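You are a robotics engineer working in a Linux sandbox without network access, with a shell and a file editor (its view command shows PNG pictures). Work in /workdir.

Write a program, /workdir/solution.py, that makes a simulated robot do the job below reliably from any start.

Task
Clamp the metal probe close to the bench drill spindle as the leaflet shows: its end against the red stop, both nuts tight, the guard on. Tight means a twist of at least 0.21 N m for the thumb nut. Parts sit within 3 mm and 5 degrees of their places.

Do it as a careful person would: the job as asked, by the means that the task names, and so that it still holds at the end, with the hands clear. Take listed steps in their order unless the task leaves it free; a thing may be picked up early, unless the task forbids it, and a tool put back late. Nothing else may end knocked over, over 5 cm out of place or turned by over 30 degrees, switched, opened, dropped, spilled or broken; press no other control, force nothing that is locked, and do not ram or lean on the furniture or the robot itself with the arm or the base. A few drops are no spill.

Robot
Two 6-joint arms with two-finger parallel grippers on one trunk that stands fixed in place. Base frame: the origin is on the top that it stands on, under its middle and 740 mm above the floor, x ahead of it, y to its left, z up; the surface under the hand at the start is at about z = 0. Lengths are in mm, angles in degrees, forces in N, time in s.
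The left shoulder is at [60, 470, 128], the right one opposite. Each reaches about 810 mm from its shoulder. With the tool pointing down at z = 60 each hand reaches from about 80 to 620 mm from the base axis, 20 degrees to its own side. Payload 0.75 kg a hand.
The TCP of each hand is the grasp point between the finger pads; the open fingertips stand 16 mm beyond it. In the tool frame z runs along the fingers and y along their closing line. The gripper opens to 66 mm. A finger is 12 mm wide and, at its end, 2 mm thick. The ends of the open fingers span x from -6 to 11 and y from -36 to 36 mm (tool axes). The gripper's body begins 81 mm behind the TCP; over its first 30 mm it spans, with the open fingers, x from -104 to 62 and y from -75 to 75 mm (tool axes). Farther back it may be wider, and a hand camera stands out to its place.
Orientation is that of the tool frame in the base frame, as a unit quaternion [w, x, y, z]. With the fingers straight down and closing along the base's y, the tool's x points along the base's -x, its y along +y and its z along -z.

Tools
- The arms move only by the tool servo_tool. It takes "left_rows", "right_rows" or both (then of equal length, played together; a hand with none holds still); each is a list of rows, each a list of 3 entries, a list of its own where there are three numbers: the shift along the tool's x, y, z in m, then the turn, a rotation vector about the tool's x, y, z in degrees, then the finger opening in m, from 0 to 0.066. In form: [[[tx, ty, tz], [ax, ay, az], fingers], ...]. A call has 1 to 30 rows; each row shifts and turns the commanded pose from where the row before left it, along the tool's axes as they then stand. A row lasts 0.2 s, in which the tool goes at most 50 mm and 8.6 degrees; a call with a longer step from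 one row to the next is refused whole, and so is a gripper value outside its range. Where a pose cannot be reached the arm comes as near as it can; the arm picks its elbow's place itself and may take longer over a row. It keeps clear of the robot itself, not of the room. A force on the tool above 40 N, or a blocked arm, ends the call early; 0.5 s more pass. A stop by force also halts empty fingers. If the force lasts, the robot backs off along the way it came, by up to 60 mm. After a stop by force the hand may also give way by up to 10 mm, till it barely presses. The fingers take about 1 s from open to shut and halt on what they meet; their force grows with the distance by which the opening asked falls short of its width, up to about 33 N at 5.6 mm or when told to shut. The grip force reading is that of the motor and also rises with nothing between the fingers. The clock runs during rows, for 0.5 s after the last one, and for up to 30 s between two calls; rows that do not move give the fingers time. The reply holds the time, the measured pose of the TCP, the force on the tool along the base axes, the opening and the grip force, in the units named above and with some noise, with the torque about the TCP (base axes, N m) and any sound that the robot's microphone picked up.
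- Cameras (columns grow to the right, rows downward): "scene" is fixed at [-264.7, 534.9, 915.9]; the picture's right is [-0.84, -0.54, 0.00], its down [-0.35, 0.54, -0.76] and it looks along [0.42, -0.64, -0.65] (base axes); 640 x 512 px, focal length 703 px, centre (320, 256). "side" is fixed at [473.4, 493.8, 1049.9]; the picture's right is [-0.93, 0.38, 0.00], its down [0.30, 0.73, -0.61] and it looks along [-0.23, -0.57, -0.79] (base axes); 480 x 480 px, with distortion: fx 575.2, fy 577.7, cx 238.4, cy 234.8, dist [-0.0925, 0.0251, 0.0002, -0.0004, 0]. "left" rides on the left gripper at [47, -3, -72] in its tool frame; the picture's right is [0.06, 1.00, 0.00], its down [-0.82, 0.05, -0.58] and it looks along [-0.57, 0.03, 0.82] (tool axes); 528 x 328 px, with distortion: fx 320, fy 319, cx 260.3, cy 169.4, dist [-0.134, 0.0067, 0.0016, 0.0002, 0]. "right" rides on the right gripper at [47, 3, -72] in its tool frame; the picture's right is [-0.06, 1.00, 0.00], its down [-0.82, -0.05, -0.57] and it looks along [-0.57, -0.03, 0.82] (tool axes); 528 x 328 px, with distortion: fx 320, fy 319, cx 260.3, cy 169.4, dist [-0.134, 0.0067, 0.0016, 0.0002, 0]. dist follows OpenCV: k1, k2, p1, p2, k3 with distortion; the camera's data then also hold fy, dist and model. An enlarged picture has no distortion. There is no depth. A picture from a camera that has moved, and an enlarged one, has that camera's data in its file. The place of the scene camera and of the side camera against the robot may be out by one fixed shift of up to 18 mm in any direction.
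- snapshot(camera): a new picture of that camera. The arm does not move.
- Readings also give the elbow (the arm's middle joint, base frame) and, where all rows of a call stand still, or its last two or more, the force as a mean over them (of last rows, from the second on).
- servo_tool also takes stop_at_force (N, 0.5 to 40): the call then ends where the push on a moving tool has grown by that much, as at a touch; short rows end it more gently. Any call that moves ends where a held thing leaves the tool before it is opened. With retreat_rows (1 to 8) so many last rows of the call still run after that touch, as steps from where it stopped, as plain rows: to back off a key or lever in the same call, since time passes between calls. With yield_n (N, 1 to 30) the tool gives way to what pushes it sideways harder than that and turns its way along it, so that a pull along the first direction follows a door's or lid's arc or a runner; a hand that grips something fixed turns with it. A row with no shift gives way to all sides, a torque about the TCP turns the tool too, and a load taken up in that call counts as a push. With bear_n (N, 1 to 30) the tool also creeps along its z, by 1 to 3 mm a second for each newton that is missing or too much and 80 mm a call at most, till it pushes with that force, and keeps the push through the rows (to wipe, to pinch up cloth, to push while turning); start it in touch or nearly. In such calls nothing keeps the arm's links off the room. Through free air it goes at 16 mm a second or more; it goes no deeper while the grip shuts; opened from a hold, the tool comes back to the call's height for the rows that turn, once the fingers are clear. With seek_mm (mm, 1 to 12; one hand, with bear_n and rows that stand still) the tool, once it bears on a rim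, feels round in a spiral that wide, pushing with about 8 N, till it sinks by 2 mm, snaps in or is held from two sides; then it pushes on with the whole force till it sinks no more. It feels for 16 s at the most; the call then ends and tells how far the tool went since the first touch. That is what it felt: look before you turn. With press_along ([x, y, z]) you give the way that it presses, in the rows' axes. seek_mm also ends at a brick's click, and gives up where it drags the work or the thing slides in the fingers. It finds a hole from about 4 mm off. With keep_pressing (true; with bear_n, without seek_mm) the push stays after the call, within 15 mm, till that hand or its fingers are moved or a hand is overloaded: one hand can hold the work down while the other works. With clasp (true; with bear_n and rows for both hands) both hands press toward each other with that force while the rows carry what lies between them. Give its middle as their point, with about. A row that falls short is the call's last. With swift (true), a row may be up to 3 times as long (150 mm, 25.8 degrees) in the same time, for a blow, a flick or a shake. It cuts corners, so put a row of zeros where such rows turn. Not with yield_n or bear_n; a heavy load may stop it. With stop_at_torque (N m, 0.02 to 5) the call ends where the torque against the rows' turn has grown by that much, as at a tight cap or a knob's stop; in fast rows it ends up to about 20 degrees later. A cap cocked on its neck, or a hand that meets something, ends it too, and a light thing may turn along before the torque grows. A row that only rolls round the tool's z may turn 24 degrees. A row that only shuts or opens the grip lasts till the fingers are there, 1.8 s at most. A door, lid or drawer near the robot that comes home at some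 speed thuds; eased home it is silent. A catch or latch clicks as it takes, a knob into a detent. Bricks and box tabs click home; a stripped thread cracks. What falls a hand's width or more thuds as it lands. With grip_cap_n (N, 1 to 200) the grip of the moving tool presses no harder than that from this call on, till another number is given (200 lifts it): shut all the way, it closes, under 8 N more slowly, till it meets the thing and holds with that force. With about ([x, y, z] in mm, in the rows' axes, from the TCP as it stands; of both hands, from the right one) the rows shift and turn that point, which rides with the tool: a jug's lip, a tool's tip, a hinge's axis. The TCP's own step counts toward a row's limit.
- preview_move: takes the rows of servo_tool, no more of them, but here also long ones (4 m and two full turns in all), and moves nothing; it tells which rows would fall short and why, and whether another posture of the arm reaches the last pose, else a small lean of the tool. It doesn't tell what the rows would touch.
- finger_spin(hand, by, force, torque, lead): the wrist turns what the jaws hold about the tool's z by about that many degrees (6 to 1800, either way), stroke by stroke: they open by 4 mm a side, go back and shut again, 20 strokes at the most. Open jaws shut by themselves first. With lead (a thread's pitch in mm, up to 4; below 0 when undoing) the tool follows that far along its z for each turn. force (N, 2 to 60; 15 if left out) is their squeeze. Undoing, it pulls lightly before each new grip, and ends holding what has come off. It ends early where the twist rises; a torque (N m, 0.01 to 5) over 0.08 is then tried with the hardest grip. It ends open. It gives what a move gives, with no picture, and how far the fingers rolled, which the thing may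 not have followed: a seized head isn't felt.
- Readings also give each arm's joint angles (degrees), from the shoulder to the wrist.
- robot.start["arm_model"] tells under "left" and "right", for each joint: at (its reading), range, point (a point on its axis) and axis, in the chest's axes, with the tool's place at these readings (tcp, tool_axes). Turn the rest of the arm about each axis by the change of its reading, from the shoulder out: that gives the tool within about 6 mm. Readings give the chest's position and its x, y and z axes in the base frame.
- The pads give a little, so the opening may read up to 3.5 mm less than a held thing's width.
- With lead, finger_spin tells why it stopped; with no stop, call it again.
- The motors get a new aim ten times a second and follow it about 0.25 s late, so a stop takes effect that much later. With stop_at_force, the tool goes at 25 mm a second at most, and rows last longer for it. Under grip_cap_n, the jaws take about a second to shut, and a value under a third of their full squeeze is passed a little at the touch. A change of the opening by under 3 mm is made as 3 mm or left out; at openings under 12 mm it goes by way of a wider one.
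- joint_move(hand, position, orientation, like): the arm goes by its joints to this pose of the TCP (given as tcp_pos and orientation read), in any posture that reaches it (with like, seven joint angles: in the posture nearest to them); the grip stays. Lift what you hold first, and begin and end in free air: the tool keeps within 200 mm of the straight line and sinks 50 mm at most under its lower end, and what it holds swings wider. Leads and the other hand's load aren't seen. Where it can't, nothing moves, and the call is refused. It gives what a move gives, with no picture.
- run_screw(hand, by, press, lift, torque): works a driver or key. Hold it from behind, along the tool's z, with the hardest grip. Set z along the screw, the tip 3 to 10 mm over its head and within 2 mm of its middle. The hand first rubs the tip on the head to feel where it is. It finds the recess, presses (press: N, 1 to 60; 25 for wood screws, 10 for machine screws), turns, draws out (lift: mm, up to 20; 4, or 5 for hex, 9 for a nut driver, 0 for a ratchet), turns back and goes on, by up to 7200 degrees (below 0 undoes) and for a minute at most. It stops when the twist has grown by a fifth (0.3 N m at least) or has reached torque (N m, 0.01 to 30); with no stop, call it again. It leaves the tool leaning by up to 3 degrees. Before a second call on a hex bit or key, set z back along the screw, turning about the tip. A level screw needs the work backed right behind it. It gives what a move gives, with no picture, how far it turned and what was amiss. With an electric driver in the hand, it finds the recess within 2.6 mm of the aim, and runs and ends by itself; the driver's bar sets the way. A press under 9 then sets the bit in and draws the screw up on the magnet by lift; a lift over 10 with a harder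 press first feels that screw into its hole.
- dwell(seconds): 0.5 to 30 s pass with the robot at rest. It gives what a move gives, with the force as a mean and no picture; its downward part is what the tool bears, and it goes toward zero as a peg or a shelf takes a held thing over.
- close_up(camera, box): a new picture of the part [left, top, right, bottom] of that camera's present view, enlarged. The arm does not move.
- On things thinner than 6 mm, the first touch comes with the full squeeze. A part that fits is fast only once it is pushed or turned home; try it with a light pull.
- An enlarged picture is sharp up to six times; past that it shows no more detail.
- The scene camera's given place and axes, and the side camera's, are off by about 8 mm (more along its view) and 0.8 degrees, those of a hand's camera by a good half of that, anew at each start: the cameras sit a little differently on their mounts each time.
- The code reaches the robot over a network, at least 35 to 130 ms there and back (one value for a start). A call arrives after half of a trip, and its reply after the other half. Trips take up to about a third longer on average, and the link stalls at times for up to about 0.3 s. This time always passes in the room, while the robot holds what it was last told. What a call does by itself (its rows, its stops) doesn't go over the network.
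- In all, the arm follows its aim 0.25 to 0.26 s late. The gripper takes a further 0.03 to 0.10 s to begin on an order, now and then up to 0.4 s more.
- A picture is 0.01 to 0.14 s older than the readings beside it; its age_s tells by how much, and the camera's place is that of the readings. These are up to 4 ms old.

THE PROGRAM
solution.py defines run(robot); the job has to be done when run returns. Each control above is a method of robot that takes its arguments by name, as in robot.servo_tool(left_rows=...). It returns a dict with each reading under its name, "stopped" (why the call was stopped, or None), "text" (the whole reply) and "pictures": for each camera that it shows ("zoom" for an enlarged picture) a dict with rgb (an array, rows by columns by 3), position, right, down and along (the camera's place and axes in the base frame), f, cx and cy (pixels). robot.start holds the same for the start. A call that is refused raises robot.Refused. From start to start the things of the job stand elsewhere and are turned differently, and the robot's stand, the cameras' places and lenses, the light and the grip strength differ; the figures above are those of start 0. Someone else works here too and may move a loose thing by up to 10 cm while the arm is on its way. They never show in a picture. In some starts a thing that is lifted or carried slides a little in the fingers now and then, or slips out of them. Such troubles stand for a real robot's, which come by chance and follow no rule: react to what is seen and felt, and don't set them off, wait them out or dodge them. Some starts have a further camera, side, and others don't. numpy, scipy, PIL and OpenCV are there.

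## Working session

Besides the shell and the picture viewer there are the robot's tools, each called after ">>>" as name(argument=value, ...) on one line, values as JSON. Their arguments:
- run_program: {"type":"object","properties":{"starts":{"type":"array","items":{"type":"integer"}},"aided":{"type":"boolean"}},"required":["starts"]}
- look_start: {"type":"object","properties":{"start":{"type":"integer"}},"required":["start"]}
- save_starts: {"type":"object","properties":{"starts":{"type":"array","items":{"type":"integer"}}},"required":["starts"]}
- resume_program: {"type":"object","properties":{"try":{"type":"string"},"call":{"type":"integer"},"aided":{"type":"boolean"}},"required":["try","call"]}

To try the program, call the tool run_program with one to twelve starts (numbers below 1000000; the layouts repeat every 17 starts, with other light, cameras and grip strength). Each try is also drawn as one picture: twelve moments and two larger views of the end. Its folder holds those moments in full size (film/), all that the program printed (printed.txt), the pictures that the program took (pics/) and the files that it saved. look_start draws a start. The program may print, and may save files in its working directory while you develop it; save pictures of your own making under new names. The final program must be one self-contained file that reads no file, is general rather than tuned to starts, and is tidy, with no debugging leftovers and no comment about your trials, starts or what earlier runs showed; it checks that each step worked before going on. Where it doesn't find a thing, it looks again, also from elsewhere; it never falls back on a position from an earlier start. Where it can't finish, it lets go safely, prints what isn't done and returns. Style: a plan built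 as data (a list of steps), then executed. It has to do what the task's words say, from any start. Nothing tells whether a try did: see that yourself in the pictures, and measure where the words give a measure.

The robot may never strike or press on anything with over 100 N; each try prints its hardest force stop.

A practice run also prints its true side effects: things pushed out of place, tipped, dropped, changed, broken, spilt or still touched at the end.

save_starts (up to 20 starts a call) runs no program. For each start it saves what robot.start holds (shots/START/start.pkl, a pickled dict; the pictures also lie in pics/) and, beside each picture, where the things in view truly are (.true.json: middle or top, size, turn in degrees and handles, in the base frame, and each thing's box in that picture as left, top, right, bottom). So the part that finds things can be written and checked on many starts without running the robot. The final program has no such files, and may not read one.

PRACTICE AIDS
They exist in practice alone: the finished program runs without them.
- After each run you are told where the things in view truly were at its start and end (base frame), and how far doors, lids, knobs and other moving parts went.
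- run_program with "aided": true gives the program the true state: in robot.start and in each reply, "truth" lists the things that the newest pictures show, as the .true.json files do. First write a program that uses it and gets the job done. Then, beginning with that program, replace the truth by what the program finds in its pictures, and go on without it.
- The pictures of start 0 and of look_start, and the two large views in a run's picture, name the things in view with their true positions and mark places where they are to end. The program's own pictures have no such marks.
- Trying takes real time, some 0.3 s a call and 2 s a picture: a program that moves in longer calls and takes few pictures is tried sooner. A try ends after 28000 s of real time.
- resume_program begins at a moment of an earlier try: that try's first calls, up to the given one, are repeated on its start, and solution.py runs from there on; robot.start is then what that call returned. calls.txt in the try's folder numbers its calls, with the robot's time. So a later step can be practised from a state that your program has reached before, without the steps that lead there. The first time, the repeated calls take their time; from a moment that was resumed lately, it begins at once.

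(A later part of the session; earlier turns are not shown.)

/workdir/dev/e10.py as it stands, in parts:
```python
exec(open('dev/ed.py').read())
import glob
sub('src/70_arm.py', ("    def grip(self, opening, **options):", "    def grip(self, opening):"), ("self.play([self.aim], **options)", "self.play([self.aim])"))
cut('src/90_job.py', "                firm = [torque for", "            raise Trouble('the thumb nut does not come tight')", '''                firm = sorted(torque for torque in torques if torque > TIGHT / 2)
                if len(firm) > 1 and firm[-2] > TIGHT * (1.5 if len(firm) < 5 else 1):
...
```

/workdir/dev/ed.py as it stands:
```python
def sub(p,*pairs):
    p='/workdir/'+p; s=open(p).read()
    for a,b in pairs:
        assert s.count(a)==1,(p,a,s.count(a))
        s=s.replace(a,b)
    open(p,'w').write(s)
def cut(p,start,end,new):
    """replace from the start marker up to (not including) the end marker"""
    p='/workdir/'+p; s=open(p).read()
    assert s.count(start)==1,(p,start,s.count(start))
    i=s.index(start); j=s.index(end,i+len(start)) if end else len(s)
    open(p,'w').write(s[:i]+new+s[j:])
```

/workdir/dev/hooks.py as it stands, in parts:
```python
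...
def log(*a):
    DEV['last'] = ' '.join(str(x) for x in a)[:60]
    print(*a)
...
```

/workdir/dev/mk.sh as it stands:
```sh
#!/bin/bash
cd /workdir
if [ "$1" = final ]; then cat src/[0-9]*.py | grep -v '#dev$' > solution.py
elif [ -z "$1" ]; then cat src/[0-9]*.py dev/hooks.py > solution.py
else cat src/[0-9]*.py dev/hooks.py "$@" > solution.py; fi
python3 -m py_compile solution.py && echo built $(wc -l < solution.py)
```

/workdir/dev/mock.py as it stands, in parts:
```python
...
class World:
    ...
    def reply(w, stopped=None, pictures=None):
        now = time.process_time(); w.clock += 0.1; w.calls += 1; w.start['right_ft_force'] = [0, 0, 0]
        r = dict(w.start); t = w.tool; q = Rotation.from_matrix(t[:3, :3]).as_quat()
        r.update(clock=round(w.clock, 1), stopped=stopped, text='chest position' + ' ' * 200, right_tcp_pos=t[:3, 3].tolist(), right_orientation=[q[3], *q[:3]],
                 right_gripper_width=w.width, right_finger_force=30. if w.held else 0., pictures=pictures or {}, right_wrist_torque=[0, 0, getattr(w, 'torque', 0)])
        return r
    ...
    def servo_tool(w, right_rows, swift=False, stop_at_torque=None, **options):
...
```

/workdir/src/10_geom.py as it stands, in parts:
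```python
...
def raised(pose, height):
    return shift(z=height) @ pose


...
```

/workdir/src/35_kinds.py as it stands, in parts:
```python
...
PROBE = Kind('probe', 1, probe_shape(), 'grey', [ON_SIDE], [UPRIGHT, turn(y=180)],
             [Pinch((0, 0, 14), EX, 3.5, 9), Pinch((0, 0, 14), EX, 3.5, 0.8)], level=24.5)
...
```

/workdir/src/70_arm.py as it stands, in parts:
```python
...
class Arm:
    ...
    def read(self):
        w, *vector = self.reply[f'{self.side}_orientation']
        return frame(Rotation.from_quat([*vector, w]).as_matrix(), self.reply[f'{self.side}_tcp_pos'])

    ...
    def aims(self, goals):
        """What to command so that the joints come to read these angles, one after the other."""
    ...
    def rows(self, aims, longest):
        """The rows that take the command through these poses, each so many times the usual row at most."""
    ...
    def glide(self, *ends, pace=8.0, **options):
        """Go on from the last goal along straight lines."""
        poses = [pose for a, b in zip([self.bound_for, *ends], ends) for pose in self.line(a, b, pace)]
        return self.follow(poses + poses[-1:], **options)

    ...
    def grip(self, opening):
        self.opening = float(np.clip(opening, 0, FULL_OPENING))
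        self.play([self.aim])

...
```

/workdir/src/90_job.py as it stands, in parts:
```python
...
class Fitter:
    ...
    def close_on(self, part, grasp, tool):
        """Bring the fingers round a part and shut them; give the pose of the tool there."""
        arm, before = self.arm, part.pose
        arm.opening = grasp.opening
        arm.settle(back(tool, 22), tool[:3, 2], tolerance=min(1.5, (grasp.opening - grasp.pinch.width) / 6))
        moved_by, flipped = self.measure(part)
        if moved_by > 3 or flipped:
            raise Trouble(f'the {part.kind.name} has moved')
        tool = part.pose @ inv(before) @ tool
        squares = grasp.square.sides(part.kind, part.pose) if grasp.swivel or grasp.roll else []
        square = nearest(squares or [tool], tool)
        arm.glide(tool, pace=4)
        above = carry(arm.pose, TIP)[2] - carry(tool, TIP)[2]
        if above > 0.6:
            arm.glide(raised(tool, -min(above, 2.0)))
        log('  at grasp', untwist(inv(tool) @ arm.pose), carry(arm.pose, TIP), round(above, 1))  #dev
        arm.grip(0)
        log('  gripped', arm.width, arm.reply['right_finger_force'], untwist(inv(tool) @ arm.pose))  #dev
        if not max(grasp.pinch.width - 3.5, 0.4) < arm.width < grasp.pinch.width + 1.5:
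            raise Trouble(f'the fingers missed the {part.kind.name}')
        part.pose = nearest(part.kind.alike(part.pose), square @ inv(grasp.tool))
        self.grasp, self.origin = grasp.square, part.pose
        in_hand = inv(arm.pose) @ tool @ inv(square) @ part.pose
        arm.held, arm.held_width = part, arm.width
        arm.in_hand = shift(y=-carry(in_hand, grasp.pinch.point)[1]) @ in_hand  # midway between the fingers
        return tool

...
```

```bash
cd /workdir; cat dev/x15.py; cat dev/ev.sh; grep -n -A60 "DROPPED probe" runs/026_start449/printed.txt | cut -c1-170 | head -90
```

```text
# practice only: open the fingers in mid-carry to rehearse the recovery
DROP = {'left': None, 'plan': [], 'rng': None, 'arm': None}
_play = Arm.play
def play(self, aims, **options):
    if self.held is None or DROP['left'] is None or self.slipped:
        return _play(self, aims, **options)
    if len(aims) <= DROP['left']:
        DROP['left'] -= len(aims)
        return _play(self, aims, **options)
    n, DROP['left'] = max(DROP['left'], 1), None
    rows = self.rows(aims[:n + 2], 1)[-30:] if False else self.rows(aims[:n + 2], 1)
    for row in rows[-3:]: row[2] = min(self.width + 9, 66) / 1000
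    for first in range(0, len(rows), 30):
        self.reply = self.robot.servo_tool(right_rows=rows[first:first + 30])
    self.aim = aims[:n + 2][-1]; self.goal = self.readings; self.adrift = False
    self.held_width = np.inf
    log('DROPPED', self.held.kind.name, carry(self.pose @ self.in_hand, self.held.kind.middle))
    raise Trouble(f'the {self.held.kind.name} slipped out of the fingers')
Arm.play = play
_close_on = Fitter.close_on
def close_on(self, part, grasp, tool):
    tool = _close_on(self, part, grasp, tool)
    DROP['left'] = None
    if DROP['plan']:
        DROP['left'] = DROP['plan'].pop()
    return tool
Fitter.close_on = close_on
_lower = Fitter.lower
def lower(self, *a):
    DROP['left'] = None
    return _lower(self, *a)
Fitter.lower = lower
_release = Fitter.release
def release(self):
    DROP['left'] = None
    return _release(self)
Fitter.release = release
_find_again = Bench.find_again
def find_again(self, part):
    _find_again(self, part)
    names = {CRADLE: 'probe cradle', STRAP: 'strap clamp', COLLAR: 'clamp collar', NUT: 'thumb nut', STOP: 'end stop', GUARD: 'spark guard', PROBE: 'short metal probe'}
    log('AGAIN', part.kind.name, [(p.middle.round().tolist(), p.pose[2, :3].round(2).tolist()) for p in self.loose(part.kind)],
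        'TRUE', [(x['centre'], x.get('tilt')) for x in DEV.get('truth') or [] if isinstance(x, dict) and x.get('name') == names[part.kind]])
Bench.find_again = find_again
def _run(robot):
    rng = np.random.default_rng(int(abs(robot.start['right_tcp_pos'][0]) * 10 + robot.start['pictures']['right']['rgb'][::9, ::9].sum()))
    bench = Bench(robot)
    fitter = Fitter(bench)
    bench.survey()
    steps = [n for n, step in enumerate(PLAN) if step.action is not Fitter.tighten]
    chosen = set(rng.choice([0, 1, 2, 2, 3, 3, 4, 5, 6, 7, 8, 9, 13, 13], 6, replace=False).tolist())
    log('drops at', chosen)
    for n in steps:
        step = PLAN[n]
        save_state(bench, n)
        log('=====', step.title)
        DROP['plan'] = [int(rng.integers(6, 45))] if n in chosen else []
        try:
            fitter.do(step)
        except (Trouble, StopIteration) as t:
            log('FAILED', step.title, t)
            try: fitter.stand_back()
            except Trouble as t: log('no stand back', t)
    save_state(bench, 99)
    fitter.stand_back()
    log('doubts', fitter.probe_gap)
Fitter.TRIES = 6
#!/bin/bash
# ev.sh RUN : events of a run
grep -E '^[A-Z][a-z]+ .*: |Giving|cannot|DROP|AGAIN|FAILED|Trace|Error|drops at|^detour|examined|FLIPPED|doubts|STOP.*force|Not done|is clamped' /workdir/runs/$1*/printed.txt | sed 's/ *#[0-9]\+ *//g; s/the commanded pose.*//' | cut -c1-${W:-190} | uniq -c | sed 's/^ *1 //'
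122:DROPPED probe [ 348.58 -250.66   87.76]
123-Lay the probe in: the probe slipped out of the fingers
124-      #71   plate [ 0.   -0.01 -0.05  0.15  0.75  0.  ] 0.68 228
125-  found [('thumb nut', [409.0, -415.0, 10.0], 0, np.float64(1.04))]
126-      #72   plate [-0.01 -0.49 -0.16  0.46 -0.09  0.19] 0.6 243
127-  strays probe [ 208.81 -179.54   16.  ] 1
128-      #73       #74   plate [ 0.08 -1.34  0.57  0.59 -0.1   0.27] 0.62 140
129-  strays probe [ 208.81 -179.54   16.  ] 1
130-      #75   examined [ 210.69 -196.29    3.2 ] [-0.    1.   -0.01] 0.77 2
131-AGAIN probe [([211.0, -196.0, 2.0], [0.0, 1.0, -0.0])] TRUE [([211.0, -194.0, 2.0], 167)]
132-direct [ 210.69 -196.29    1.69] 0 6.0
133-      #76       #77   ranged [ 210.55 -196.82    4.38] 0.1 0.72
134-  settle 0 [0.36 0.63 0.18] 0.37 [ 0.29 -0.19  0.25  0.19 -0.53  0.28]
135-      #78       #79   measure [ 210.15 -194.11    1.75   89.19   14.14   14.14] 0.69 0.9 
136-  at grasp [-1.23 -1.78 -0.27  0.34 -0.19  0.5 ] [ 207.18 -179.      1.21] 0.3
137-  gripped 2.6 33.2 [-0.99 -1.49  0.23  0.18 -0.22  0.19]
138-      #80       #81   slide 1.3
139-  held [-0.1   0.    1.27 -0.01 -0.29  0.  ] 0.71 width 2.6
140-  plate [-0.13 -0.22  1.15  0.    0.3   0.12] 0.64 40
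141-STOP stopped in row 17 (right hand): the held thing left the tool; the commanded pose is now the measured one 0.0 [1.1, 2.0, -0.6]
142-Lay the probe in: the probe slipped out of the fingers
143-      #82   plate [-0.12 -0.31 -0.76  0.37 -0.37  0.04] 0.6 232
144-  found [('probe', [170.0, -232.0, 26.0], 90, np.float64(0.93)), ('collar', [350.0, -409.0, 5.0], 0, np.float64(0.8)), ('strap', [198.0, -355.0, 6.0], 180, np.float64
145-  gone strap [ 134.63 -227.88   30.5 ]
146-      #83   plate [-0.66 -0.36  0.21  0.17 -0.14 -0.09] 0.58 244
147-  strays probe [ 169.64 -232.37   26.07] 1
148-      #84       #85   plate [ 0.05  0.66  0.24  0.05 -0.34  0.02] 0.62 152
149-  strays probe [ 169.64 -232.37   26.07] 1
150-      #86   examined [ 168.55 -232.08   12.2 ] [-0.  1.  0.] 0.71 2
151-AGAIN probe [([169.0, -232.0, 12.0], [-0.0, 1.0, 0.0])] TRUE [([169.0, -231.0, 10.0], 71)]
152-direct [ 168.55 -232.08   12.2 ] 10 6.0
153-      #87       #88   ranged [ 167.72 -233.14   11.65] 0.0 0.65
154-  settle 0 [0.9  1.35 0.33] 0.14 [ 0.33  0.2  -0.35  0.41 -0.44  0.24]
155-  settle 1 [-1.35  0.16  0.53] 0.18 [ 0.32  0.09 -0.15  0.47 -0.47  0.24]
156-      #89       #90   measure [ 167.84 -234.03   11.65   87.63  -24.15  -24.15] 0.58 0.9 
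157-  at grasp [ 0.05  1.45 -0.1  -0.09  0.    0.34] [ 173.64 -221.39   10.97] 1.1
158-  gripped 0.0 25.4 [ 0.12  2.03 -0.59 -0.   -0.36  0.09]
159-Lay the probe in: the fingers missed the probe
160-direct [ 167.84 -234.03   11.65] -5 6.0
161-      #91       #92   ranged [ 166.33 -233.57   12.09] -0.1 0.71
162-  settle 0 [1.51 0.26 0.37] 0.35 [ 0.14  0.22 -0.2   0.43 -0.59  0.1 ]
163-  settle 1 [ 1.38 -0.38  1.46] 0.4 [ 0.39  0.17 -0.1   0.31 -0.61  0.66]
164-      #93       #94   measure [ 165.9  -233.98   12.09   87.84  -23.78  -23.72] 0.64 0.6 
165-  at grasp [ 0.27 -1.79  0.77 -0.31 -0.15  0.41] [ 174.37 -222.8    10.53] 1.2
166-  gripped 0.0 26.1 [ 0.11 -2.31  0.36  0.31 -0.33  0.53]
167-Lay the probe in: the fingers missed the probe
168-direct [ 165.9  -233.98   12.09] 10 6.0
169-      #95       #96   ranged [ 170.82 -234.36   15.12] 2.6 0.56
170-  settle 0 [ 0.14 -0.31 -0.34] 0.3 [ 0.43  0.01 -0.1   0.37 -0.36  0.69]
171-      #97       #98   measure [ 171.43 -234.55   15.1    85.05  -23.64  -24.75] 0.59 0.6 
172-  at grasp [ 1.1  -0.26  0.16  0.2   0.28  0.12] [ 178.24 -223.87   14.38] 0.1
173-  gripped 0.0 23.4 [1.13 0.13 0.77 0.19 0.27 0.28]
174-Lay the probe in: the fingers missed the probe
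175-direct [ 171.43 -234.55   15.1 ] -5 6.0
176-      #99       #100   ranged [ 170.54 -236.41   12.62] -0.1 0.71
177-  settle 0 [0.73 1.   0.44] 0.14 [ 0.38  0.38 -0.23  0.31 -0.68  0.41]
178-      #101       #102   measure [ 170.21 -237.16   12.62   87.71  -24.38  -24.33] 0.65 0.9 
179-  at grasp [-0.83  0.15  0.5  -0.16 -0.05  0.14] [ 177.76 -224.24   11.42] -0.4
180-  gripped 0.0 23.9 [-0.45 -0.28  0.97 -0.12  0.11  0.04]
181-Lay the probe in: the fingers missed the probe
182-FAILED Lay the probe in the fingers missed the probe
```

```bash
cd /workdir; python3 - <<'EOF'
exec(open('dev/ed.py').read())
sub('src/90_job.py',
 ('''        arm.grip(0)
        log('  gripped',''', '''        arm.grip(0)
        if part.kind is PROBE and arm.width < 0.4:  # the thin rod may lie lower than it seems to
            part.pose, tool, square = (raised(pose, -2.5) for pose in (part.pose, tool, square))
            arm.grip(grasp.opening)
            arm.glide(tool, pace=4)
            arm.grip(0)
        log('  gripped','''))
s=open('dev/x15.py').read()
s=s.replace('''    for first in range(0, len(rows), 30):
        self.reply = self.robot.servo_tool(right_rows=rows[first:first + 30])
    self.aim = aims[:n + 2][-1]; self.goal = self.readings; self.adrift = False
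''','''    self.aim = aims[:n + 2][-1]
    for first in range(0, len(rows), 30):
        self.reply = self.robot.servo_tool(right_rows=rows[first:first + 30])
        if self.reply['stopped']:
            log('STOP', self.reply['stopped']); self.aim, self.adrift = self.read(), True
            break
    self.goal = self.readings; self.halted = bool(self.reply['stopped'])
''').replace("rng.integers(6, 45)","rng.integers(3, 22)").replace("[0, 1, 2, 2, 3, 3, 4, 5, 6, 7, 8, 9, 13, 13], 6","[0, 1, 2, 2, 3, 3, 4, 5, 6, 7, 8, 9, 13, 13], 7")
open('dev/x18.py','w').write(s)
EOF
dev/mk.sh dev/x18.py
```

```text
built 2650
```

>>> run_program(starts=[452,453,454,455,456,457,458,459,460,461,462,463], aided=true)

```text
start 452: the program ran to its end; ended at 1355 s after 804 calls; force stops 0; side effects: none; picture: runs/029_start452/film.png
truly, at the start (base frame, mm): probe cradle middle [279.0, 23.0, 12.0], turned -98.0 degrees; strap clamp middle [144.0, -342.0, 5.0], turned -59.0 degrees; clamp collar middle [423.0, -280.0, 5.0], turned 83.0 degrees; probe cradle middle [194.0, -50.0, 12.0], turned -80.0 degrees; strap clamp middle [203.0, -451.0, 5.0], turned -52.0 degrees; clamp collar middle [338.0, -457.0, 5.0], turned 57.0 degrees; end stop middle [315.0, -23.0, 18.0], turned 91.0 degrees; spark guard middle [429.0, 7.0, 29.0], turned -86.0 degrees; short metal probe middle [176.0, -181.0, 26.0], turned -110.0 degrees; thumb nut middle [365.0, -409.0, 10.0], turned 115.0 degrees; thumb nut middle [428.0, -387.0, 10.0], turned 72.0 degrees; cylinder barrel middle [430.0, 485.0, 35.0], turned -90.0 degrees; rear head middle [237.0, 479.0, 12.0], turned -85.0 degrees; return spring middle [245.0, 560.0, 20.0], turned -90.0 degrees; knurled bolt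 middle [401.0, 257.0, 67.0], turned 90.0 degrees; piston middle [420.0, 565.0, 56.0], turned -90.0 degrees
truly, at the end (base frame, mm): probe cradle middle [310.0, -281.0, 28.0], turned -90.0 degrees; strap clamp middle [309.0, -281.0, 46.0], turned -90.0 degrees; clamp collar middle [311.0, -281.0, 57.0], turned 161.0 degrees; probe cradle middle [310.0, -195.0, 28.0], turned -90.0 degrees; strap clamp middle [309.0, -195.0, 46.0], turned -90.0 degrees; clamp collar middle [311.0, -195.0, 57.0], turned -69.0 degrees; end stop middle [330.0, -322.0, 34.0], turned 45.0 degrees; spark guard middle [286.0, -117.0, 45.0], turned -89.0 degrees; short metal probe middle [330.0, -221.0, 40.0], turned -90.0 degrees; thumb nut middle [311.0, -195.0, 78.0], turned 148.0 degrees; thumb nut middle [311.0, -281.0, 78.0], turned -31.0 degrees; cylinder barrel middle [430.0, 485.0, 35.0], turned -90.0 degrees; rear head middle [237.0, 479.0, 12.0], turned -85.0 degrees; return spring middle [245.0, 560.0, 20.0], turned -90.0 degrees; knurled bolt middle [401.0, 257.0, 67.0], turned 90.0 degrees; piston middle [420.0, 565.0, 56.0], turned -90.0 degrees

start 453: the program ran to its end; ended at 992 s after 617 calls; force stops 0; side effects: none; picture: runs/029_start453/film.png
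truly, at the start (base frame, mm): probe cradle middle [263.0, 63.0, 12.0], turned -49.0 degrees; strap clamp middle [200.0, -363.0, 5.0], turned -82.0 degrees; clamp collar middle [221.0, -274.0, 5.0], turned 81.0 degrees; probe cradle middle [141.0, -38.0, 12.0], turned -113.0 degrees; strap clamp middle [189.0, -445.0, 5.0], turned -94.0 degrees; clamp collar middle [370.0, -395.0, 5.0], turned 70.0 degrees; end stop middle [257.0, -15.0, 18.0], turned 96.0 degrees; spark guard middle [354.0, -5.0, 29.0], turned -75.0 degrees; short metal probe middle [145.0, -230.0, 26.0], turned -100.0 degrees; thumb nut middle [424.0, -351.0, 10.0], turned 87.0 degrees; thumb nut middle [411.0, -484.0, 10.0], turned 112.0 degrees; cylinder barrel middle [430.0, 485.0, 35.0], turned -90.0 degrees; rear head middle [237.0, 479.0, 12.0], turned -85.0 degrees; return spring middle [245.0, 560.0, 20.0], turned -90.0 degrees; knurled bolt middle [401.0, 257.0, 67.0], turned 90.0 degrees; piston middle [420.0, 565.0, 56.0], turned -90.0 degrees
truly, at the end (base frame, mm): probe cradle middle [310.0, -195.0, 28.0], turned -90.0 degrees; strap clamp middle [309.0, -195.0, 46.0], turned -90.0 degrees; clamp collar middle [311.0, -195.0, 57.0], turned 17.0 degrees; probe cradle middle [310.0, -281.0, 28.0], turned -90.0 degrees; strap clamp middle [309.0, -281.0, 46.0], turned -89.0 degrees; clamp collar middle [311.0, -280.0, 57.0], turned -124.0 degrees; end stop middle [330.0, -323.0, 34.0], turned -130.0 degrees; spark guard middle [286.0, -117.0, 45.0], turned -90.0 degrees; short metal probe middle [330.0, -222.0, 40.0], turned -90.0 degrees; thumb nut middle [311.0, -281.0, 78.0], turned 162.0 degrees; thumb nut middle [311.0, -195.0, 78.0], turned 164.0 degrees; cylinder barrel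 middle [430.0, 485.0, 35.0], turned -90.0 degrees; rear head middle [237.0, 479.0, 12.0], turned -85.0 degrees; return spring middle [245.0, 560.0, 20.0], turned -90.0 degrees; knurled bolt middle [401.0, 257.0, 67.0], turned 90.0 degrees; piston middle [420.0, 565.0, 56.0], turned -90.0 degrees

start 454: the program ran to its end; ended at 1852 s after 934 calls; force stops 0; side effects: none; picture: runs/029_start454/film.png
truly, at the start (base frame, mm): probe cradle middle [234.0, 65.0, 12.0], turned -63.0 degrees; strap clamp middle [226.0, -388.0, 5.0], turned -88.0 degrees; clamp collar middle [290.0, -397.0, 5.0], turned 77.0 degrees; probe cradle middle [170.0, -96.0, 12.0], turned -89.0 degrees; strap clamp middle [239.0, -499.0, 5.0], turned -107.0 degrees; clamp collar middle [276.0, -436.0, 5.0], turned 72.0 degrees; end stop middle [240.0, -50.0, 18.0], turned 115.0 degrees; spark guard middle [352.0, 9.0, 29.0], turned -49.0 degrees; short metal probe middle [169.0, -271.0, 26.0], turned -122.0 degrees; thumb nut middle [347.0, -403.0, 10.0], turned 69.0 degrees; thumb nut middle [336.0, -475.0, 10.0], turned 109.0 degrees; cylinder barrel middle [430.0, 485.0, 35.0], turned -90.0 degrees; knurled bolt middle [401.0, 257.0, 67.0], turned 90.0 degrees; rear head middle [237.0, 479.0, 12.0], turned -85.0 degrees; piston middle [420.0, 565.0, 56.0], turned -90.0 degrees; small probe rest middle [169.0, -271.0, 14.0], turned -122.0 degrees
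truly, at the end (base frame, mm): probe cradle middle [310.0, -281.0, 28.0], turned -90.0 degrees; strap clamp middle [308.0, -195.0, 46.0], turned -90.0 degrees; clamp collar middle [311.0, -281.0, 57.0], turned 31.0 degrees; probe cradle middle [310.0, -195.0, 28.0], turned -90.0 degrees; strap clamp middle [308.0, -281.0, 46.0], turned -90.0 degrees; clamp collar middle [311.0, -195.0, 57.0], turned -75.0 degrees; end stop middle [330.0, -322.0, 34.0], turned -5.0 degrees; spark guard middle [286.0, -117.0, 45.0], turned -90.0 degrees; short metal probe middle [330.0, -222.0, 40.0], turned -90.0 degrees; thumb nut middle [311.0, -195.0, 78.0], turned 110.0 degrees; thumb nut middle [406.0, -318.0, 14.0], turned -109.0 degrees; cylinder barrel middle [430.0, 485.0, 35.0], turned -90.0 degrees; knurled bolt middle [401.0, 257.0, 67.0], turned 90.0 degrees; rear head middle [237.0, 479.0, 12.0], turned -85.0 degrees; piston middle [420.0, 565.0, 56.0], turned -90.0 degrees; small probe rest middle [169.0, -271.0, 14.0], turned -124.0 degrees

start 455: the program ran to its end; ended at 1067 s after 639 calls; force stops 0; side effects: none; picture: runs/029_start455/film.png
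truly, at the start (base frame, mm): probe cradle middle [232.0, 31.0, 12.0], turned -90.0 degrees; strap clamp middle [195.0, -386.0, 5.0], turned -87.0 degrees; clamp collar middle [345.0, -434.0, 5.0], turned 65.0 degrees; probe cradle middle [192.0, -33.0, 12.0], turned -67.0 degrees; strap clamp middle [224.0, -499.0, 5.0], turned -104.0 degrees; clamp collar middle [318.0, -497.0, 5.0], turned 88.0 degrees; end stop middle [407.0, -16.0, 18.0], turned 57.0 degrees; spark guard middle [337.0, 28.0, 29.0], turned -59.0 degrees; short metal probe middle [148.0, -228.0, 26.0], turned -108.0 degrees; thumb nut middle [401.0, -402.0, 10.0], turned 117.0 degrees; thumb nut middle [396.0, -497.0, 10.0], turned 68.0 degrees; cylinder barrel middle [430.0, 485.0, 35.0], turned -90.0 degrees; rear head middle [237.0, 479.0, 12.0], turned -85.0 degrees; return spring middle [245.0, 560.0, 20.0], turned -90.0 degrees; knurled bolt middle [401.0, 257.0, 67.0], turned 90.0 degrees; piston middle [420.0, 565.0, 56.0], turned -90.0 degrees
truly, at the end (base frame, mm): probe cradle middle [310.0, -195.0, 28.0], turned -90.0 degrees; strap clamp middle [309.0, -281.0, 46.0], turned -90.0 degrees; clamp collar middle [311.0, -195.0, 57.0], turned 135.0 degrees; probe cradle middle [310.0, -281.0, 28.0], turned -91.0 degrees; strap clamp middle [309.0, -195.0, 46.0], turned -90.0 degrees; clamp collar middle [312.0, -281.0, 57.0], turned -61.0 degrees; end stop middle [330.0, -323.0, 34.0], turned -167.0 degrees; spark guard middle [286.0, -117.0, 45.0], turned -90.0 degrees; short metal probe middle [330.0, -222.0, 40.0], turned 90.0 degrees; thumb nut middle [311.0, -195.0, 78.0], turned 147.0 degrees; thumb nut middle [311.0, -281.0, 78.0], turned -65.0 degrees; cylinder barrel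 middle [430.0, 485.0, 35.0], turned -90.0 degrees; rear head middle [237.0, 479.0, 12.0], turned -85.0 degrees; return spring middle [245.0, 560.0, 20.0], turned -90.0 degrees; knurled bolt middle [401.0, 257.0, 67.0], turned 90.0 degrees; piston middle [420.0, 565.0, 56.0], turned -90.0 degrees

start 456: the program ran to its end; ended at 906 s after 597 calls; force stops 0; side effects: none; picture: runs/029_start456/film.png
truly, at the start (base frame, mm): probe cradle middle [128.0, -33.0, 12.0], turned -91.0 degrees; strap clamp middle [105.0, -338.0, 5.0], turned -93.0 degrees; clamp collar middle [230.0, -346.0, 5.0], turned 74.0 degrees; probe cradle middle [97.0, -138.0, 12.0], turned -88.0 degrees; strap clamp middle [210.0, -401.0, 5.0], turned -88.0 degrees; clamp collar middle [210.0, -474.0, 5.0], turned 77.0 degrees; end stop middle [275.0, -11.0, 18.0], turned 120.0 degrees; spark guard middle [361.0, 17.0, 29.0], turned -75.0 degrees; short metal probe middle [192.0, -241.0, 26.0], turned -81.0 degrees; thumb nut middle [388.0, -384.0, 10.0], turned 91.0 degrees; thumb nut middle [353.0, -448.0, 10.0], turned 82.0 degrees; cylinder barrel middle [430.0, 485.0, 35.0], turned -90.0 degrees; rear head middle [237.0, 479.0, 12.0], turned -85.0 degrees; return spring middle [245.0, 560.0, 20.0], turned -90.0 degrees; knurled bolt middle [401.0, 257.0, 67.0], turned 90.0 degrees; piston middle [420.0, 565.0, 56.0], turned -90.0 degrees
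truly, at the end (base frame, mm): probe cradle middle [310.0, -281.0, 28.0], turned -91.0 degrees; strap clamp middle [309.0, -281.0, 46.0], turned -90.0 degrees; clamp collar middle [311.0, -195.0, 57.0], turned -76.0 degrees; probe cradle middle [310.0, -195.0, 28.0], turned -90.0 degrees; strap clamp middle [309.0, -195.0, 46.0], turned -90.0 degrees; clamp collar middle [311.0, -281.0, 57.0], turned 31.0 degrees; end stop middle [330.0, -322.0, 34.0], turned 27.0 degrees; spark guard middle [286.0, -117.0, 45.0], turned -90.0 degrees; short metal probe middle [330.0, -221.0, 40.0], turned -90.0 degrees; thumb nut middle [311.0, -195.0, 78.0], turned 121.0 degrees; thumb nut middle [311.0, -281.0, 78.0], turned 97.0 degrees; cylinder barrel middle [430.0, 485.0, 35.0], turned -90.0 degrees; rear head middle [237.0, 479.0, 12.0], turned -85.0 degrees; return spring middle [245.0, 560.0, 20.0], turned -90.0 degrees; knurled bolt middle [401.0, 257.0, 67.0], turned 90.0 degrees; piston middle [420.0, 565.0, 56.0], turned -90.0 degrees

start 457: the program ran to its end; ended at 883 s after 575 calls; force stops 0; side effects: none; picture: runs/029_start457/film.png
truly, at the start (base frame, mm): probe cradle middle [219.0, 51.0, 12.0], turned -85.0 degrees; strap clamp middle [110.0, -329.0, 5.0], turned -88.0 degrees; clamp collar middle [189.0, -355.0, 5.0], turned 60.0 degrees; probe cradle middle [201.0, -68.0, 12.0], turned -118.0 degrees; strap clamp middle [213.0, -415.0, 5.0], turned -49.0 degrees; clamp collar middle [288.0, -452.0, 5.0], turned 122.0 degrees; end stop middle [244.0, -4.0, 18.0], turned 97.0 degrees; spark guard middle [332.0, 15.0, 29.0], turned -82.0 degrees; short metal probe middle [146.0, -201.0, 26.0], turned -62.0 degrees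; thumb nut middle [344.0, -400.0, 10.0], turned 93.0 degrees; thumb nut middle [325.0, -498.0, 10.0], turned 78.0 degrees; cylinder barrel middle [430.0, 485.0, 35.0], turned -90.0 degrees; rear head middle [237.0, 479.0, 12.0], turned -85.0 degrees; return spring middle [245.0, 560.0, 20.0], turned -90.0 degrees; knurled bolt middle [401.0, 257.0, 67.0], turned 90.0 degrees; piston middle [420.0, 565.0, 56.0], turned -90.0 degrees
truly, at the end (base frame, mm): probe cradle middle [310.0, -195.0, 28.0], turned -90.0 degrees; strap clamp middle [309.0, -281.0, 46.0], turned -89.0 degrees; clamp collar middle [311.0, -281.0, 57.0], turned -45.0 degrees; probe cradle middle [310.0, -281.0, 28.0], turned -90.0 degrees; strap clamp middle [309.0, -195.0, 46.0], turned -89.0 degrees; clamp collar middle [311.0, -195.0, 57.0], turned 58.0 degrees; end stop middle [330.0, -323.0, 34.0], turned -84.0 degrees; spark guard middle [286.0, -117.0, 45.0], turned -89.0 degrees; short metal probe middle [330.0, -222.0, 40.0], turned -90.0 degrees; thumb nut middle [311.0, -195.0, 78.0], turned 93.0 degrees; thumb nut middle [311.0, -281.0, 78.0], turned -72.0 degrees; cylinder barrel middle [430.0, 485.0, 35.0], turned -90.0 degrees; rear head middle [237.0, 479.0, 12.0], turned -85.0 degrees; return spring middle [245.0, 560.0, 20.0], turned -90.0 degrees; knurled bolt middle [401.0, 257.0, 67.0], turned 90.0 degrees; piston middle [420.0, 565.0, 56.0], turned -90.0 degrees

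start 458: the program ran to its end; ended at 1049 s after 644 calls; force stops 0; side effects: none; picture: runs/029_start458/film.png
truly, at the start (base frame, mm): probe cradle middle [173.0, 12.0, 12.0], turned -88.0 degrees; strap clamp middle [183.0, -400.0, 5.0], turned -100.0 degrees; clamp collar middle [250.0, -405.0, 5.0], turned 91.0 degrees; probe cradle middle [108.0, -121.0, 12.0], turned -102.0 degrees; strap clamp middle [203.0, -477.0, 5.0], turned -85.0 degrees; clamp collar middle [311.0, -382.0, 5.0], turned 93.0 degrees; end stop middle [222.0, -88.0, 18.0], turned 73.0 degrees; spark guard middle [326.0, -9.0, 29.0], turned -60.0 degrees; short metal probe middle [193.0, -263.0, 26.0], turned -113.0 degrees; thumb nut middle [354.0, -408.0, 10.0], turned 83.0 degrees; thumb nut middle [373.0, -465.0, 10.0], turned 118.0 degrees; cylinder barrel middle [430.0, 485.0, 35.0], turned -90.0 degrees; rear head middle [237.0, 479.0, 12.0], turned -85.0 degrees; return spring middle [245.0, 560.0, 20.0], turned -90.0 degrees; small probe rest middle [193.0, -263.0, 14.0], turned -113.0 degrees; knurled bolt middle [401.0, 257.0, 67.0], turned 90.0 degrees
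truly, at the end (base frame, mm): probe cradle middle [310.0, -281.0, 28.0], turned -90.0 degrees; strap clamp middle [309.0, -281.0, 46.0], turned -90.0 degrees; clamp collar middle [311.0, -281.0, 57.0], turned 48.0 degrees; probe cradle middle [310.0, -195.0, 28.0], turned -90.0 degrees; strap clamp middle [309.0, -195.0, 46.0], turned -90.0 degrees; clamp collar middle [311.0, -195.0, 57.0], turned 84.0 degrees; end stop middle [330.0, -322.0, 34.0], turned -135.0 degrees; spark guard middle [286.0, -117.0, 45.0], turned -91.0 degrees; short metal probe middle [330.0, -221.0, 40.0], turned -90.0 degrees; thumb nut middle [311.0, -195.0, 78.0], turned 90.0 degrees; thumb nut middle [311.0, -281.0, 78.0], turned -17.0 degrees; cylinder barrel middle [430.0, 485.0, 35.0], turned -90.0 degrees; rear head middle [237.0, 479.0, 12.0], turned -85.0 degrees; return spring middle [245.0, 560.0, 20.0], turned -90.0 degrees; knurled bolt middle [401.0, 257.0, 67.0], turned 90.0 degrees; piston middle [420.0, 565.0, 56.0], turned -90.0 degrees

start 459: the program ran to its end; ended at 912 s after 583 calls; force stops 0; side effects: none; picture: runs/029_start459/film.png
truly, at the start (base frame, mm): probe cradle middle [244.0, 88.0, 12.0], turned -85.0 degrees; strap clamp middle [144.0, -351.0, 5.0], turned -117.0 degrees; clamp collar middle [228.0, -373.0, 5.0], turned 74.0 degrees; probe cradle middle [206.0, -47.0, 12.0], turned -58.0 degrees; strap clamp middle [225.0, -424.0, 5.0], turned -101.0 degrees; clamp collar middle [235.0, -481.0, 5.0], turned 109.0 degrees; end stop middle [287.0, -2.0, 18.0], turned 83.0 degrees; spark guard middle [438.0, 17.0, 29.0], turned -50.0 degrees; short metal probe middle [194.0, -215.0, 26.0], turned -83.0 degrees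; thumb nut middle [374.0, -401.0, 10.0], turned 70.0 degrees; thumb nut middle [412.0, -483.0, 10.0], turned 56.0 degrees; cylinder barrel middle [430.0, 485.0, 35.0], turned -90.0 degrees; rear head middle [237.0, 479.0, 12.0], turned -85.0 degrees; return spring middle [245.0, 560.0, 20.0], turned -90.0 degrees; knurled bolt middle [401.0, 257.0, 67.0], turned 90.0 degrees; piston middle [420.0, 565.0, 56.0], turned -90.0 degrees
truly, at the end (base frame, mm): probe cradle middle [310.0, -281.0, 28.0], turned -90.0 degrees; strap clamp middle [309.0, -281.0, 46.0], turned -90.0 degrees; clamp collar middle [311.0, -280.0, 57.0], turned 101.0 degrees; probe cradle middle [310.0, -195.0, 28.0], turned -90.0 degrees; strap clamp middle [309.0, -195.0, 46.0], turned -90.0 degrees; clamp collar middle [311.0, -194.0, 57.0], turned 4.0 degrees; end stop middle [330.0, -323.0, 34.0], turned 108.0 degrees; spark guard middle [286.0, -117.0, 45.0], turned -90.0 degrees; short metal probe middle [330.0, -222.0, 40.0], turned 90.0 degrees; thumb nut middle [311.0, -281.0, 78.0], turned -81.0 degrees; thumb nut middle [311.0, -195.0, 78.0], turned -95.0 degrees; cylinder barrel middle [430.0, 485.0, 35.0], turned -90.0 degrees; rear head middle [237.0, 479.0, 12.0], turned -85.0 degrees; return spring middle [245.0, 560.0, 20.0], turned -90.0 degrees; knurled bolt middle [401.0, 257.0, 67.0], turned 90.0 degrees; piston middle [420.0, 565.0, 56.0], turned -90.0 degrees

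start 460: the program ran to its end; ended at 2277 s after 1044 calls; force stops 0; side effects: none; picture: runs/029_start460/film.png
truly, at the start (base frame, mm): probe cradle middle [269.0, 36.0, 12.0], turned -94.0 degrees; strap clamp middle [156.0, -315.0, 5.0], turned -95.0 degrees; clamp collar middle [285.0, -383.0, 5.0], turned 84.0 degrees; probe cradle middle [232.0, -56.0, 12.0], turned -75.0 degrees; strap clamp middle [215.0, -398.0, 5.0], turned -66.0 degrees; clamp collar middle [365.0, -481.0, 5.0], turned 105.0 degrees; end stop middle [307.0, -28.0, 18.0], turned 114.0 degrees; spark guard middle [391.0, 5.0, 29.0], turned -96.0 degrees; short metal probe middle [198.0, -195.0, 26.0], turned -85.0 degrees; thumb nut middle [361.0, -409.0, 10.0], turned 81.0 degrees; thumb nut middle [286.0, -503.0, 10.0], turned 66.0 degrees; cylinder barrel middle [430.0, 485.0, 35.0], turned -90.0 degrees; rear head middle [237.0, 479.0, 12.0], turned -85.0 degrees; knurled bolt middle [401.0, 257.0, 67.0], turned 90.0 degrees; piston middle [420.0, 565.0, 56.0], turned -90.0 degrees; leaflet middle [524.0, -312.0, 133.0], turned -95.0 degrees
truly, at the end (base frame, mm): probe cradle middle [310.0, -195.0, 28.0], turned -90.0 degrees; strap clamp middle [309.0, -281.0, 46.0], turned -90.0 degrees; clamp collar middle [312.0, -281.0, 57.0], turned 67.0 degrees; probe cradle middle [310.0, -281.0, 28.0], turned -90.0 degrees; strap clamp middle [308.0, -195.0, 46.0], turned -90.0 degrees; clamp collar middle [311.0, -195.0, 57.0], turned 105.0 degrees; end stop middle [330.0, -323.0, 34.0], turned -11.0 degrees; spark guard middle [286.0, -117.0, 45.0], turned -90.0 degrees; short metal probe middle [330.0, -222.0, 40.0], turned 90.0 degrees;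 thumb nut middle [311.0, -195.0, 78.0], turned 131.0 degrees; thumb nut middle [311.0, -281.0, 78.0], turned -46.0 degrees; cylinder barrel middle [430.0, 485.0, 35.0], turned -90.0 degrees; rear head middle [237.0, 479.0, 12.0], turned -85.0 degrees; knurled bolt middle [401.0, 257.0, 67.0], turned 90.0 degrees; piston middle [420.0, 565.0, 56.0], turned -90.0 degrees; knurled bolt middle [401.0, 212.0, 67.0], turned 90.0 degrees

start 461: the program ran to its end; ended at 956 s after 637 calls; force stops 0; side effects: none; picture: runs/029_start461/film.png
truly, at the start (base frame, mm): probe cradle middle [280.0, 83.0, 12.0], turned -122.0 degrees; strap clamp middle [128.0, -333.0, 5.0], turned -65.0 degrees; clamp collar middle [292.0, -389.0, 5.0], turned 78.0 degrees; probe cradle middle [112.0, -170.0, 12.0], turned -109.0 degrees; strap clamp middle [231.0, -380.0, 5.0], turned -113.0 degrees; clamp collar middle [205.0, -459.0, 5.0], turned 69.0 degrees; end stop middle [413.0, -29.0, 18.0], turned 73.0 degrees; spark guard middle [305.0, -7.0, 29.0], turned -125.0 degrees; short metal probe middle [206.0, -243.0, 26.0], turned -84.0 degrees; thumb nut middle [352.0, -404.0, 10.0], turned 100.0 degrees; thumb nut middle [352.0, -488.0, 10.0], turned 72.0 degrees; cylinder barrel middle [430.0, 485.0, 35.0], turned -90.0 degrees; rear head middle [237.0, 479.0, 12.0], turned -85.0 degrees; return spring middle [245.0, 560.0, 20.0], turned -90.0 degrees; knurled bolt middle [401.0, 257.0, 67.0], turned 90.0 degrees; piston middle [420.0, 565.0, 56.0], turned -90.0 degrees
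truly, at the end (base frame, mm): probe cradle middle [310.0, -281.0, 28.0], turned -90.0 degrees; strap clamp middle [309.0, -281.0, 46.0], turned -90.0 degrees; clamp collar middle [311.0, -195.0, 57.0], turned -27.0 degrees; probe cradle middle [310.0, -195.0, 28.0], turned -90.0 degrees; strap clamp middle [309.0, -195.0, 46.0], turned -90.0 degrees; clamp collar middle [311.0, -281.0, 57.0], turned 36.0 degrees; end stop middle [330.0, -323.0, 34.0], turned -158.0 degrees; spark guard middle [286.0, -117.0, 45.0], turned -90.0 degrees; short metal probe middle [330.0, -222.0, 40.0], turned 90.0 degrees; thumb nut middle [311.0, -195.0, 78.0], turned 102.0 degrees; thumb nut middle [311.0, -281.0, 78.0], turned 132.0 degrees; cylinder barrel middle [430.0, 485.0, 35.0], turned -90.0 degrees; rear head middle [237.0, 479.0, 12.0], turned -85.0 degrees; return spring middle [245.0, 560.0, 20.0], turned -90.0 degrees; knurled bolt middle [401.0, 257.0, 67.0], turned 90.0 degrees; piston middle [420.0, 565.0, 56.0], turned -90.0 degrees

start 462: the program ran to its end; ended at 1074 s after 619 calls; force stops 0; side effects: none; picture: runs/029_start462/film.png
truly, at the start (base frame, mm): probe cradle middle [256.0, 76.0, 12.0], turned -74.0 degrees; strap clamp middle [173.0, -366.0, 5.0], turned -63.0 degrees; clamp collar middle [179.0, -288.0, 5.0], turned 52.0 degrees; probe cradle middle [162.0, -23.0, 12.0], turned -81.0 degrees; strap clamp middle [285.0, -494.0, 5.0], turned -72.0 degrees; clamp collar middle [298.0, -398.0, 5.0], turned 109.0 degrees; end stop middle [280.0, -33.0, 18.0], turned 119.0 degrees; spark guard middle [411.0, 4.0, 29.0], turned -102.0 degrees; short metal probe middle [196.0, -185.0, 26.0], turned -77.0 degrees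; thumb nut middle [414.0, -388.0, 10.0], turned 66.0 degrees; thumb nut middle [355.0, -463.0, 10.0], turned 103.0 degrees; cylinder barrel middle [430.0, 485.0, 35.0], turned -90.0 degrees; rear head middle [237.0, 479.0, 12.0], turned -85.0 degrees; return spring middle [245.0, 560.0, 20.0], turned -90.0 degrees; knurled bolt middle [401.0, 257.0, 67.0], turned 90.0 degrees; piston middle [420.0, 565.0, 56.0], turned -90.0 degrees
truly, at the end (base frame, mm): probe cradle middle [310.0, -195.0, 28.0], turned -90.0 degrees; strap clamp middle [308.0, -195.0, 46.0], turned -91.0 degrees; clamp collar middle [311.0, -281.0, 57.0], turned -4.0 degrees; probe cradle middle [310.0, -281.0, 28.0], turned -90.0 degrees; strap clamp middle [308.0, -280.0, 46.0], turned -90.0 degrees; clamp collar middle [311.0, -195.0, 57.0], turned -102.0 degrees; end stop middle [330.0, -323.0, 34.0], turned -75.0 degrees; spark guard middle [286.0, -117.0, 45.0], turned -90.0 degrees; short metal probe middle [330.0, -222.0, 40.0], turned 90.0 degrees; thumb nut middle [311.0, -281.0, 78.0], turned -52.0 degrees; thumb nut middle [311.0, -195.0, 78.0], turned 117.0 degrees; cylinder barrel middle [430.0, 485.0, 35.0], turned -90.0 degrees; rear head middle [237.0, 479.0, 12.0], turned -85.0 degrees; return spring middle [245.0, 560.0, 20.0], turned -90.0 degrees; knurled bolt middle [401.0, 257.0, 67.0], turned 90.0 degrees; piston middle [420.0, 565.0, 56.0], turned -90.0 degrees

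start 463: the program ran to its end; ended at 952 s after 574 calls; force stops 0; side effects: none; picture: runs/029_start463/film.png
truly, at the start (base frame, mm): probe cradle middle [111.0, -9.0, 12.0], turned -68.0 degrees; strap clamp middle [224.0, -387.0, 5.0], turned -105.0 degrees; clamp collar middle [203.0, -338.0, 5.0], turned 90.0 degrees; probe cradle middle [104.0, -144.0, 12.0], turned -61.0 degrees; strap clamp middle [117.0, -338.0, 5.0], turned -59.0 degrees; clamp collar middle [298.0, -452.0, 5.0], turned 57.0 degrees; end stop middle [270.0, -12.0, 18.0], turned 59.0 degrees; spark guard middle [445.0, -9.0, 29.0], turned -79.0 degrees; short metal probe middle [206.0, -239.0, 26.0], turned -91.0 degrees; thumb nut middle [430.0, -385.0, 10.0], turned 83.0 degrees; thumb nut middle [377.0, -431.0, 10.0], turned 89.0 degrees; cylinder barrel middle [430.0, 485.0, 35.0], turned -90.0 degrees; rear head middle [237.0, 479.0, 12.0], turned -85.0 degrees; return spring middle [245.0, 560.0, 20.0], turned -90.0 degrees; knurled bolt middle [401.0, 257.0, 67.0], turned 90.0 degrees; piston middle [420.0, 565.0, 56.0], turned -90.0 degrees
truly, at the end (base frame, mm): probe cradle middle [310.0, -281.0, 28.0], turned -90.0 degrees; strap clamp middle [309.0, -195.0, 46.0], turned -90.0 degrees; clamp collar middle [311.0, -281.0, 57.0], turned 83.0 degrees; probe cradle middle [310.0, -195.0, 28.0], turned -90.0 degrees; strap clamp middle [309.0, -281.0, 46.0], turned -89.0 degrees; clamp collar middle [311.0, -195.0, 57.0], turned -154.0 degrees; end stop middle [330.0, -323.0, 34.0], turned -135.0 degrees; spark guard middle [479.0, 40.0, 6.0], turned -46.0 degrees; short metal probe middle [330.0, -222.0, 40.0], turned 90.0 degrees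; thumb nut middle [311.0, -281.0, 78.0], turned 137.0 degrees; thumb nut middle [311.0, -195.0, 78.0], turned 107.0 degrees; cylinder barrel middle [430.0, 485.0, 35.0], turned -90.0 degrees; rear head middle [237.0, 479.0, 12.0], turned -85.0 degrees; return spring middle [245.0, 560.0, 20.0], turned -90.0 degrees; knurled bolt middle [401.0, 257.0, 67.0], turned 90.0 degrees; piston middle [420.0, 565.0, 56.0], turned -90.0 degrees
```

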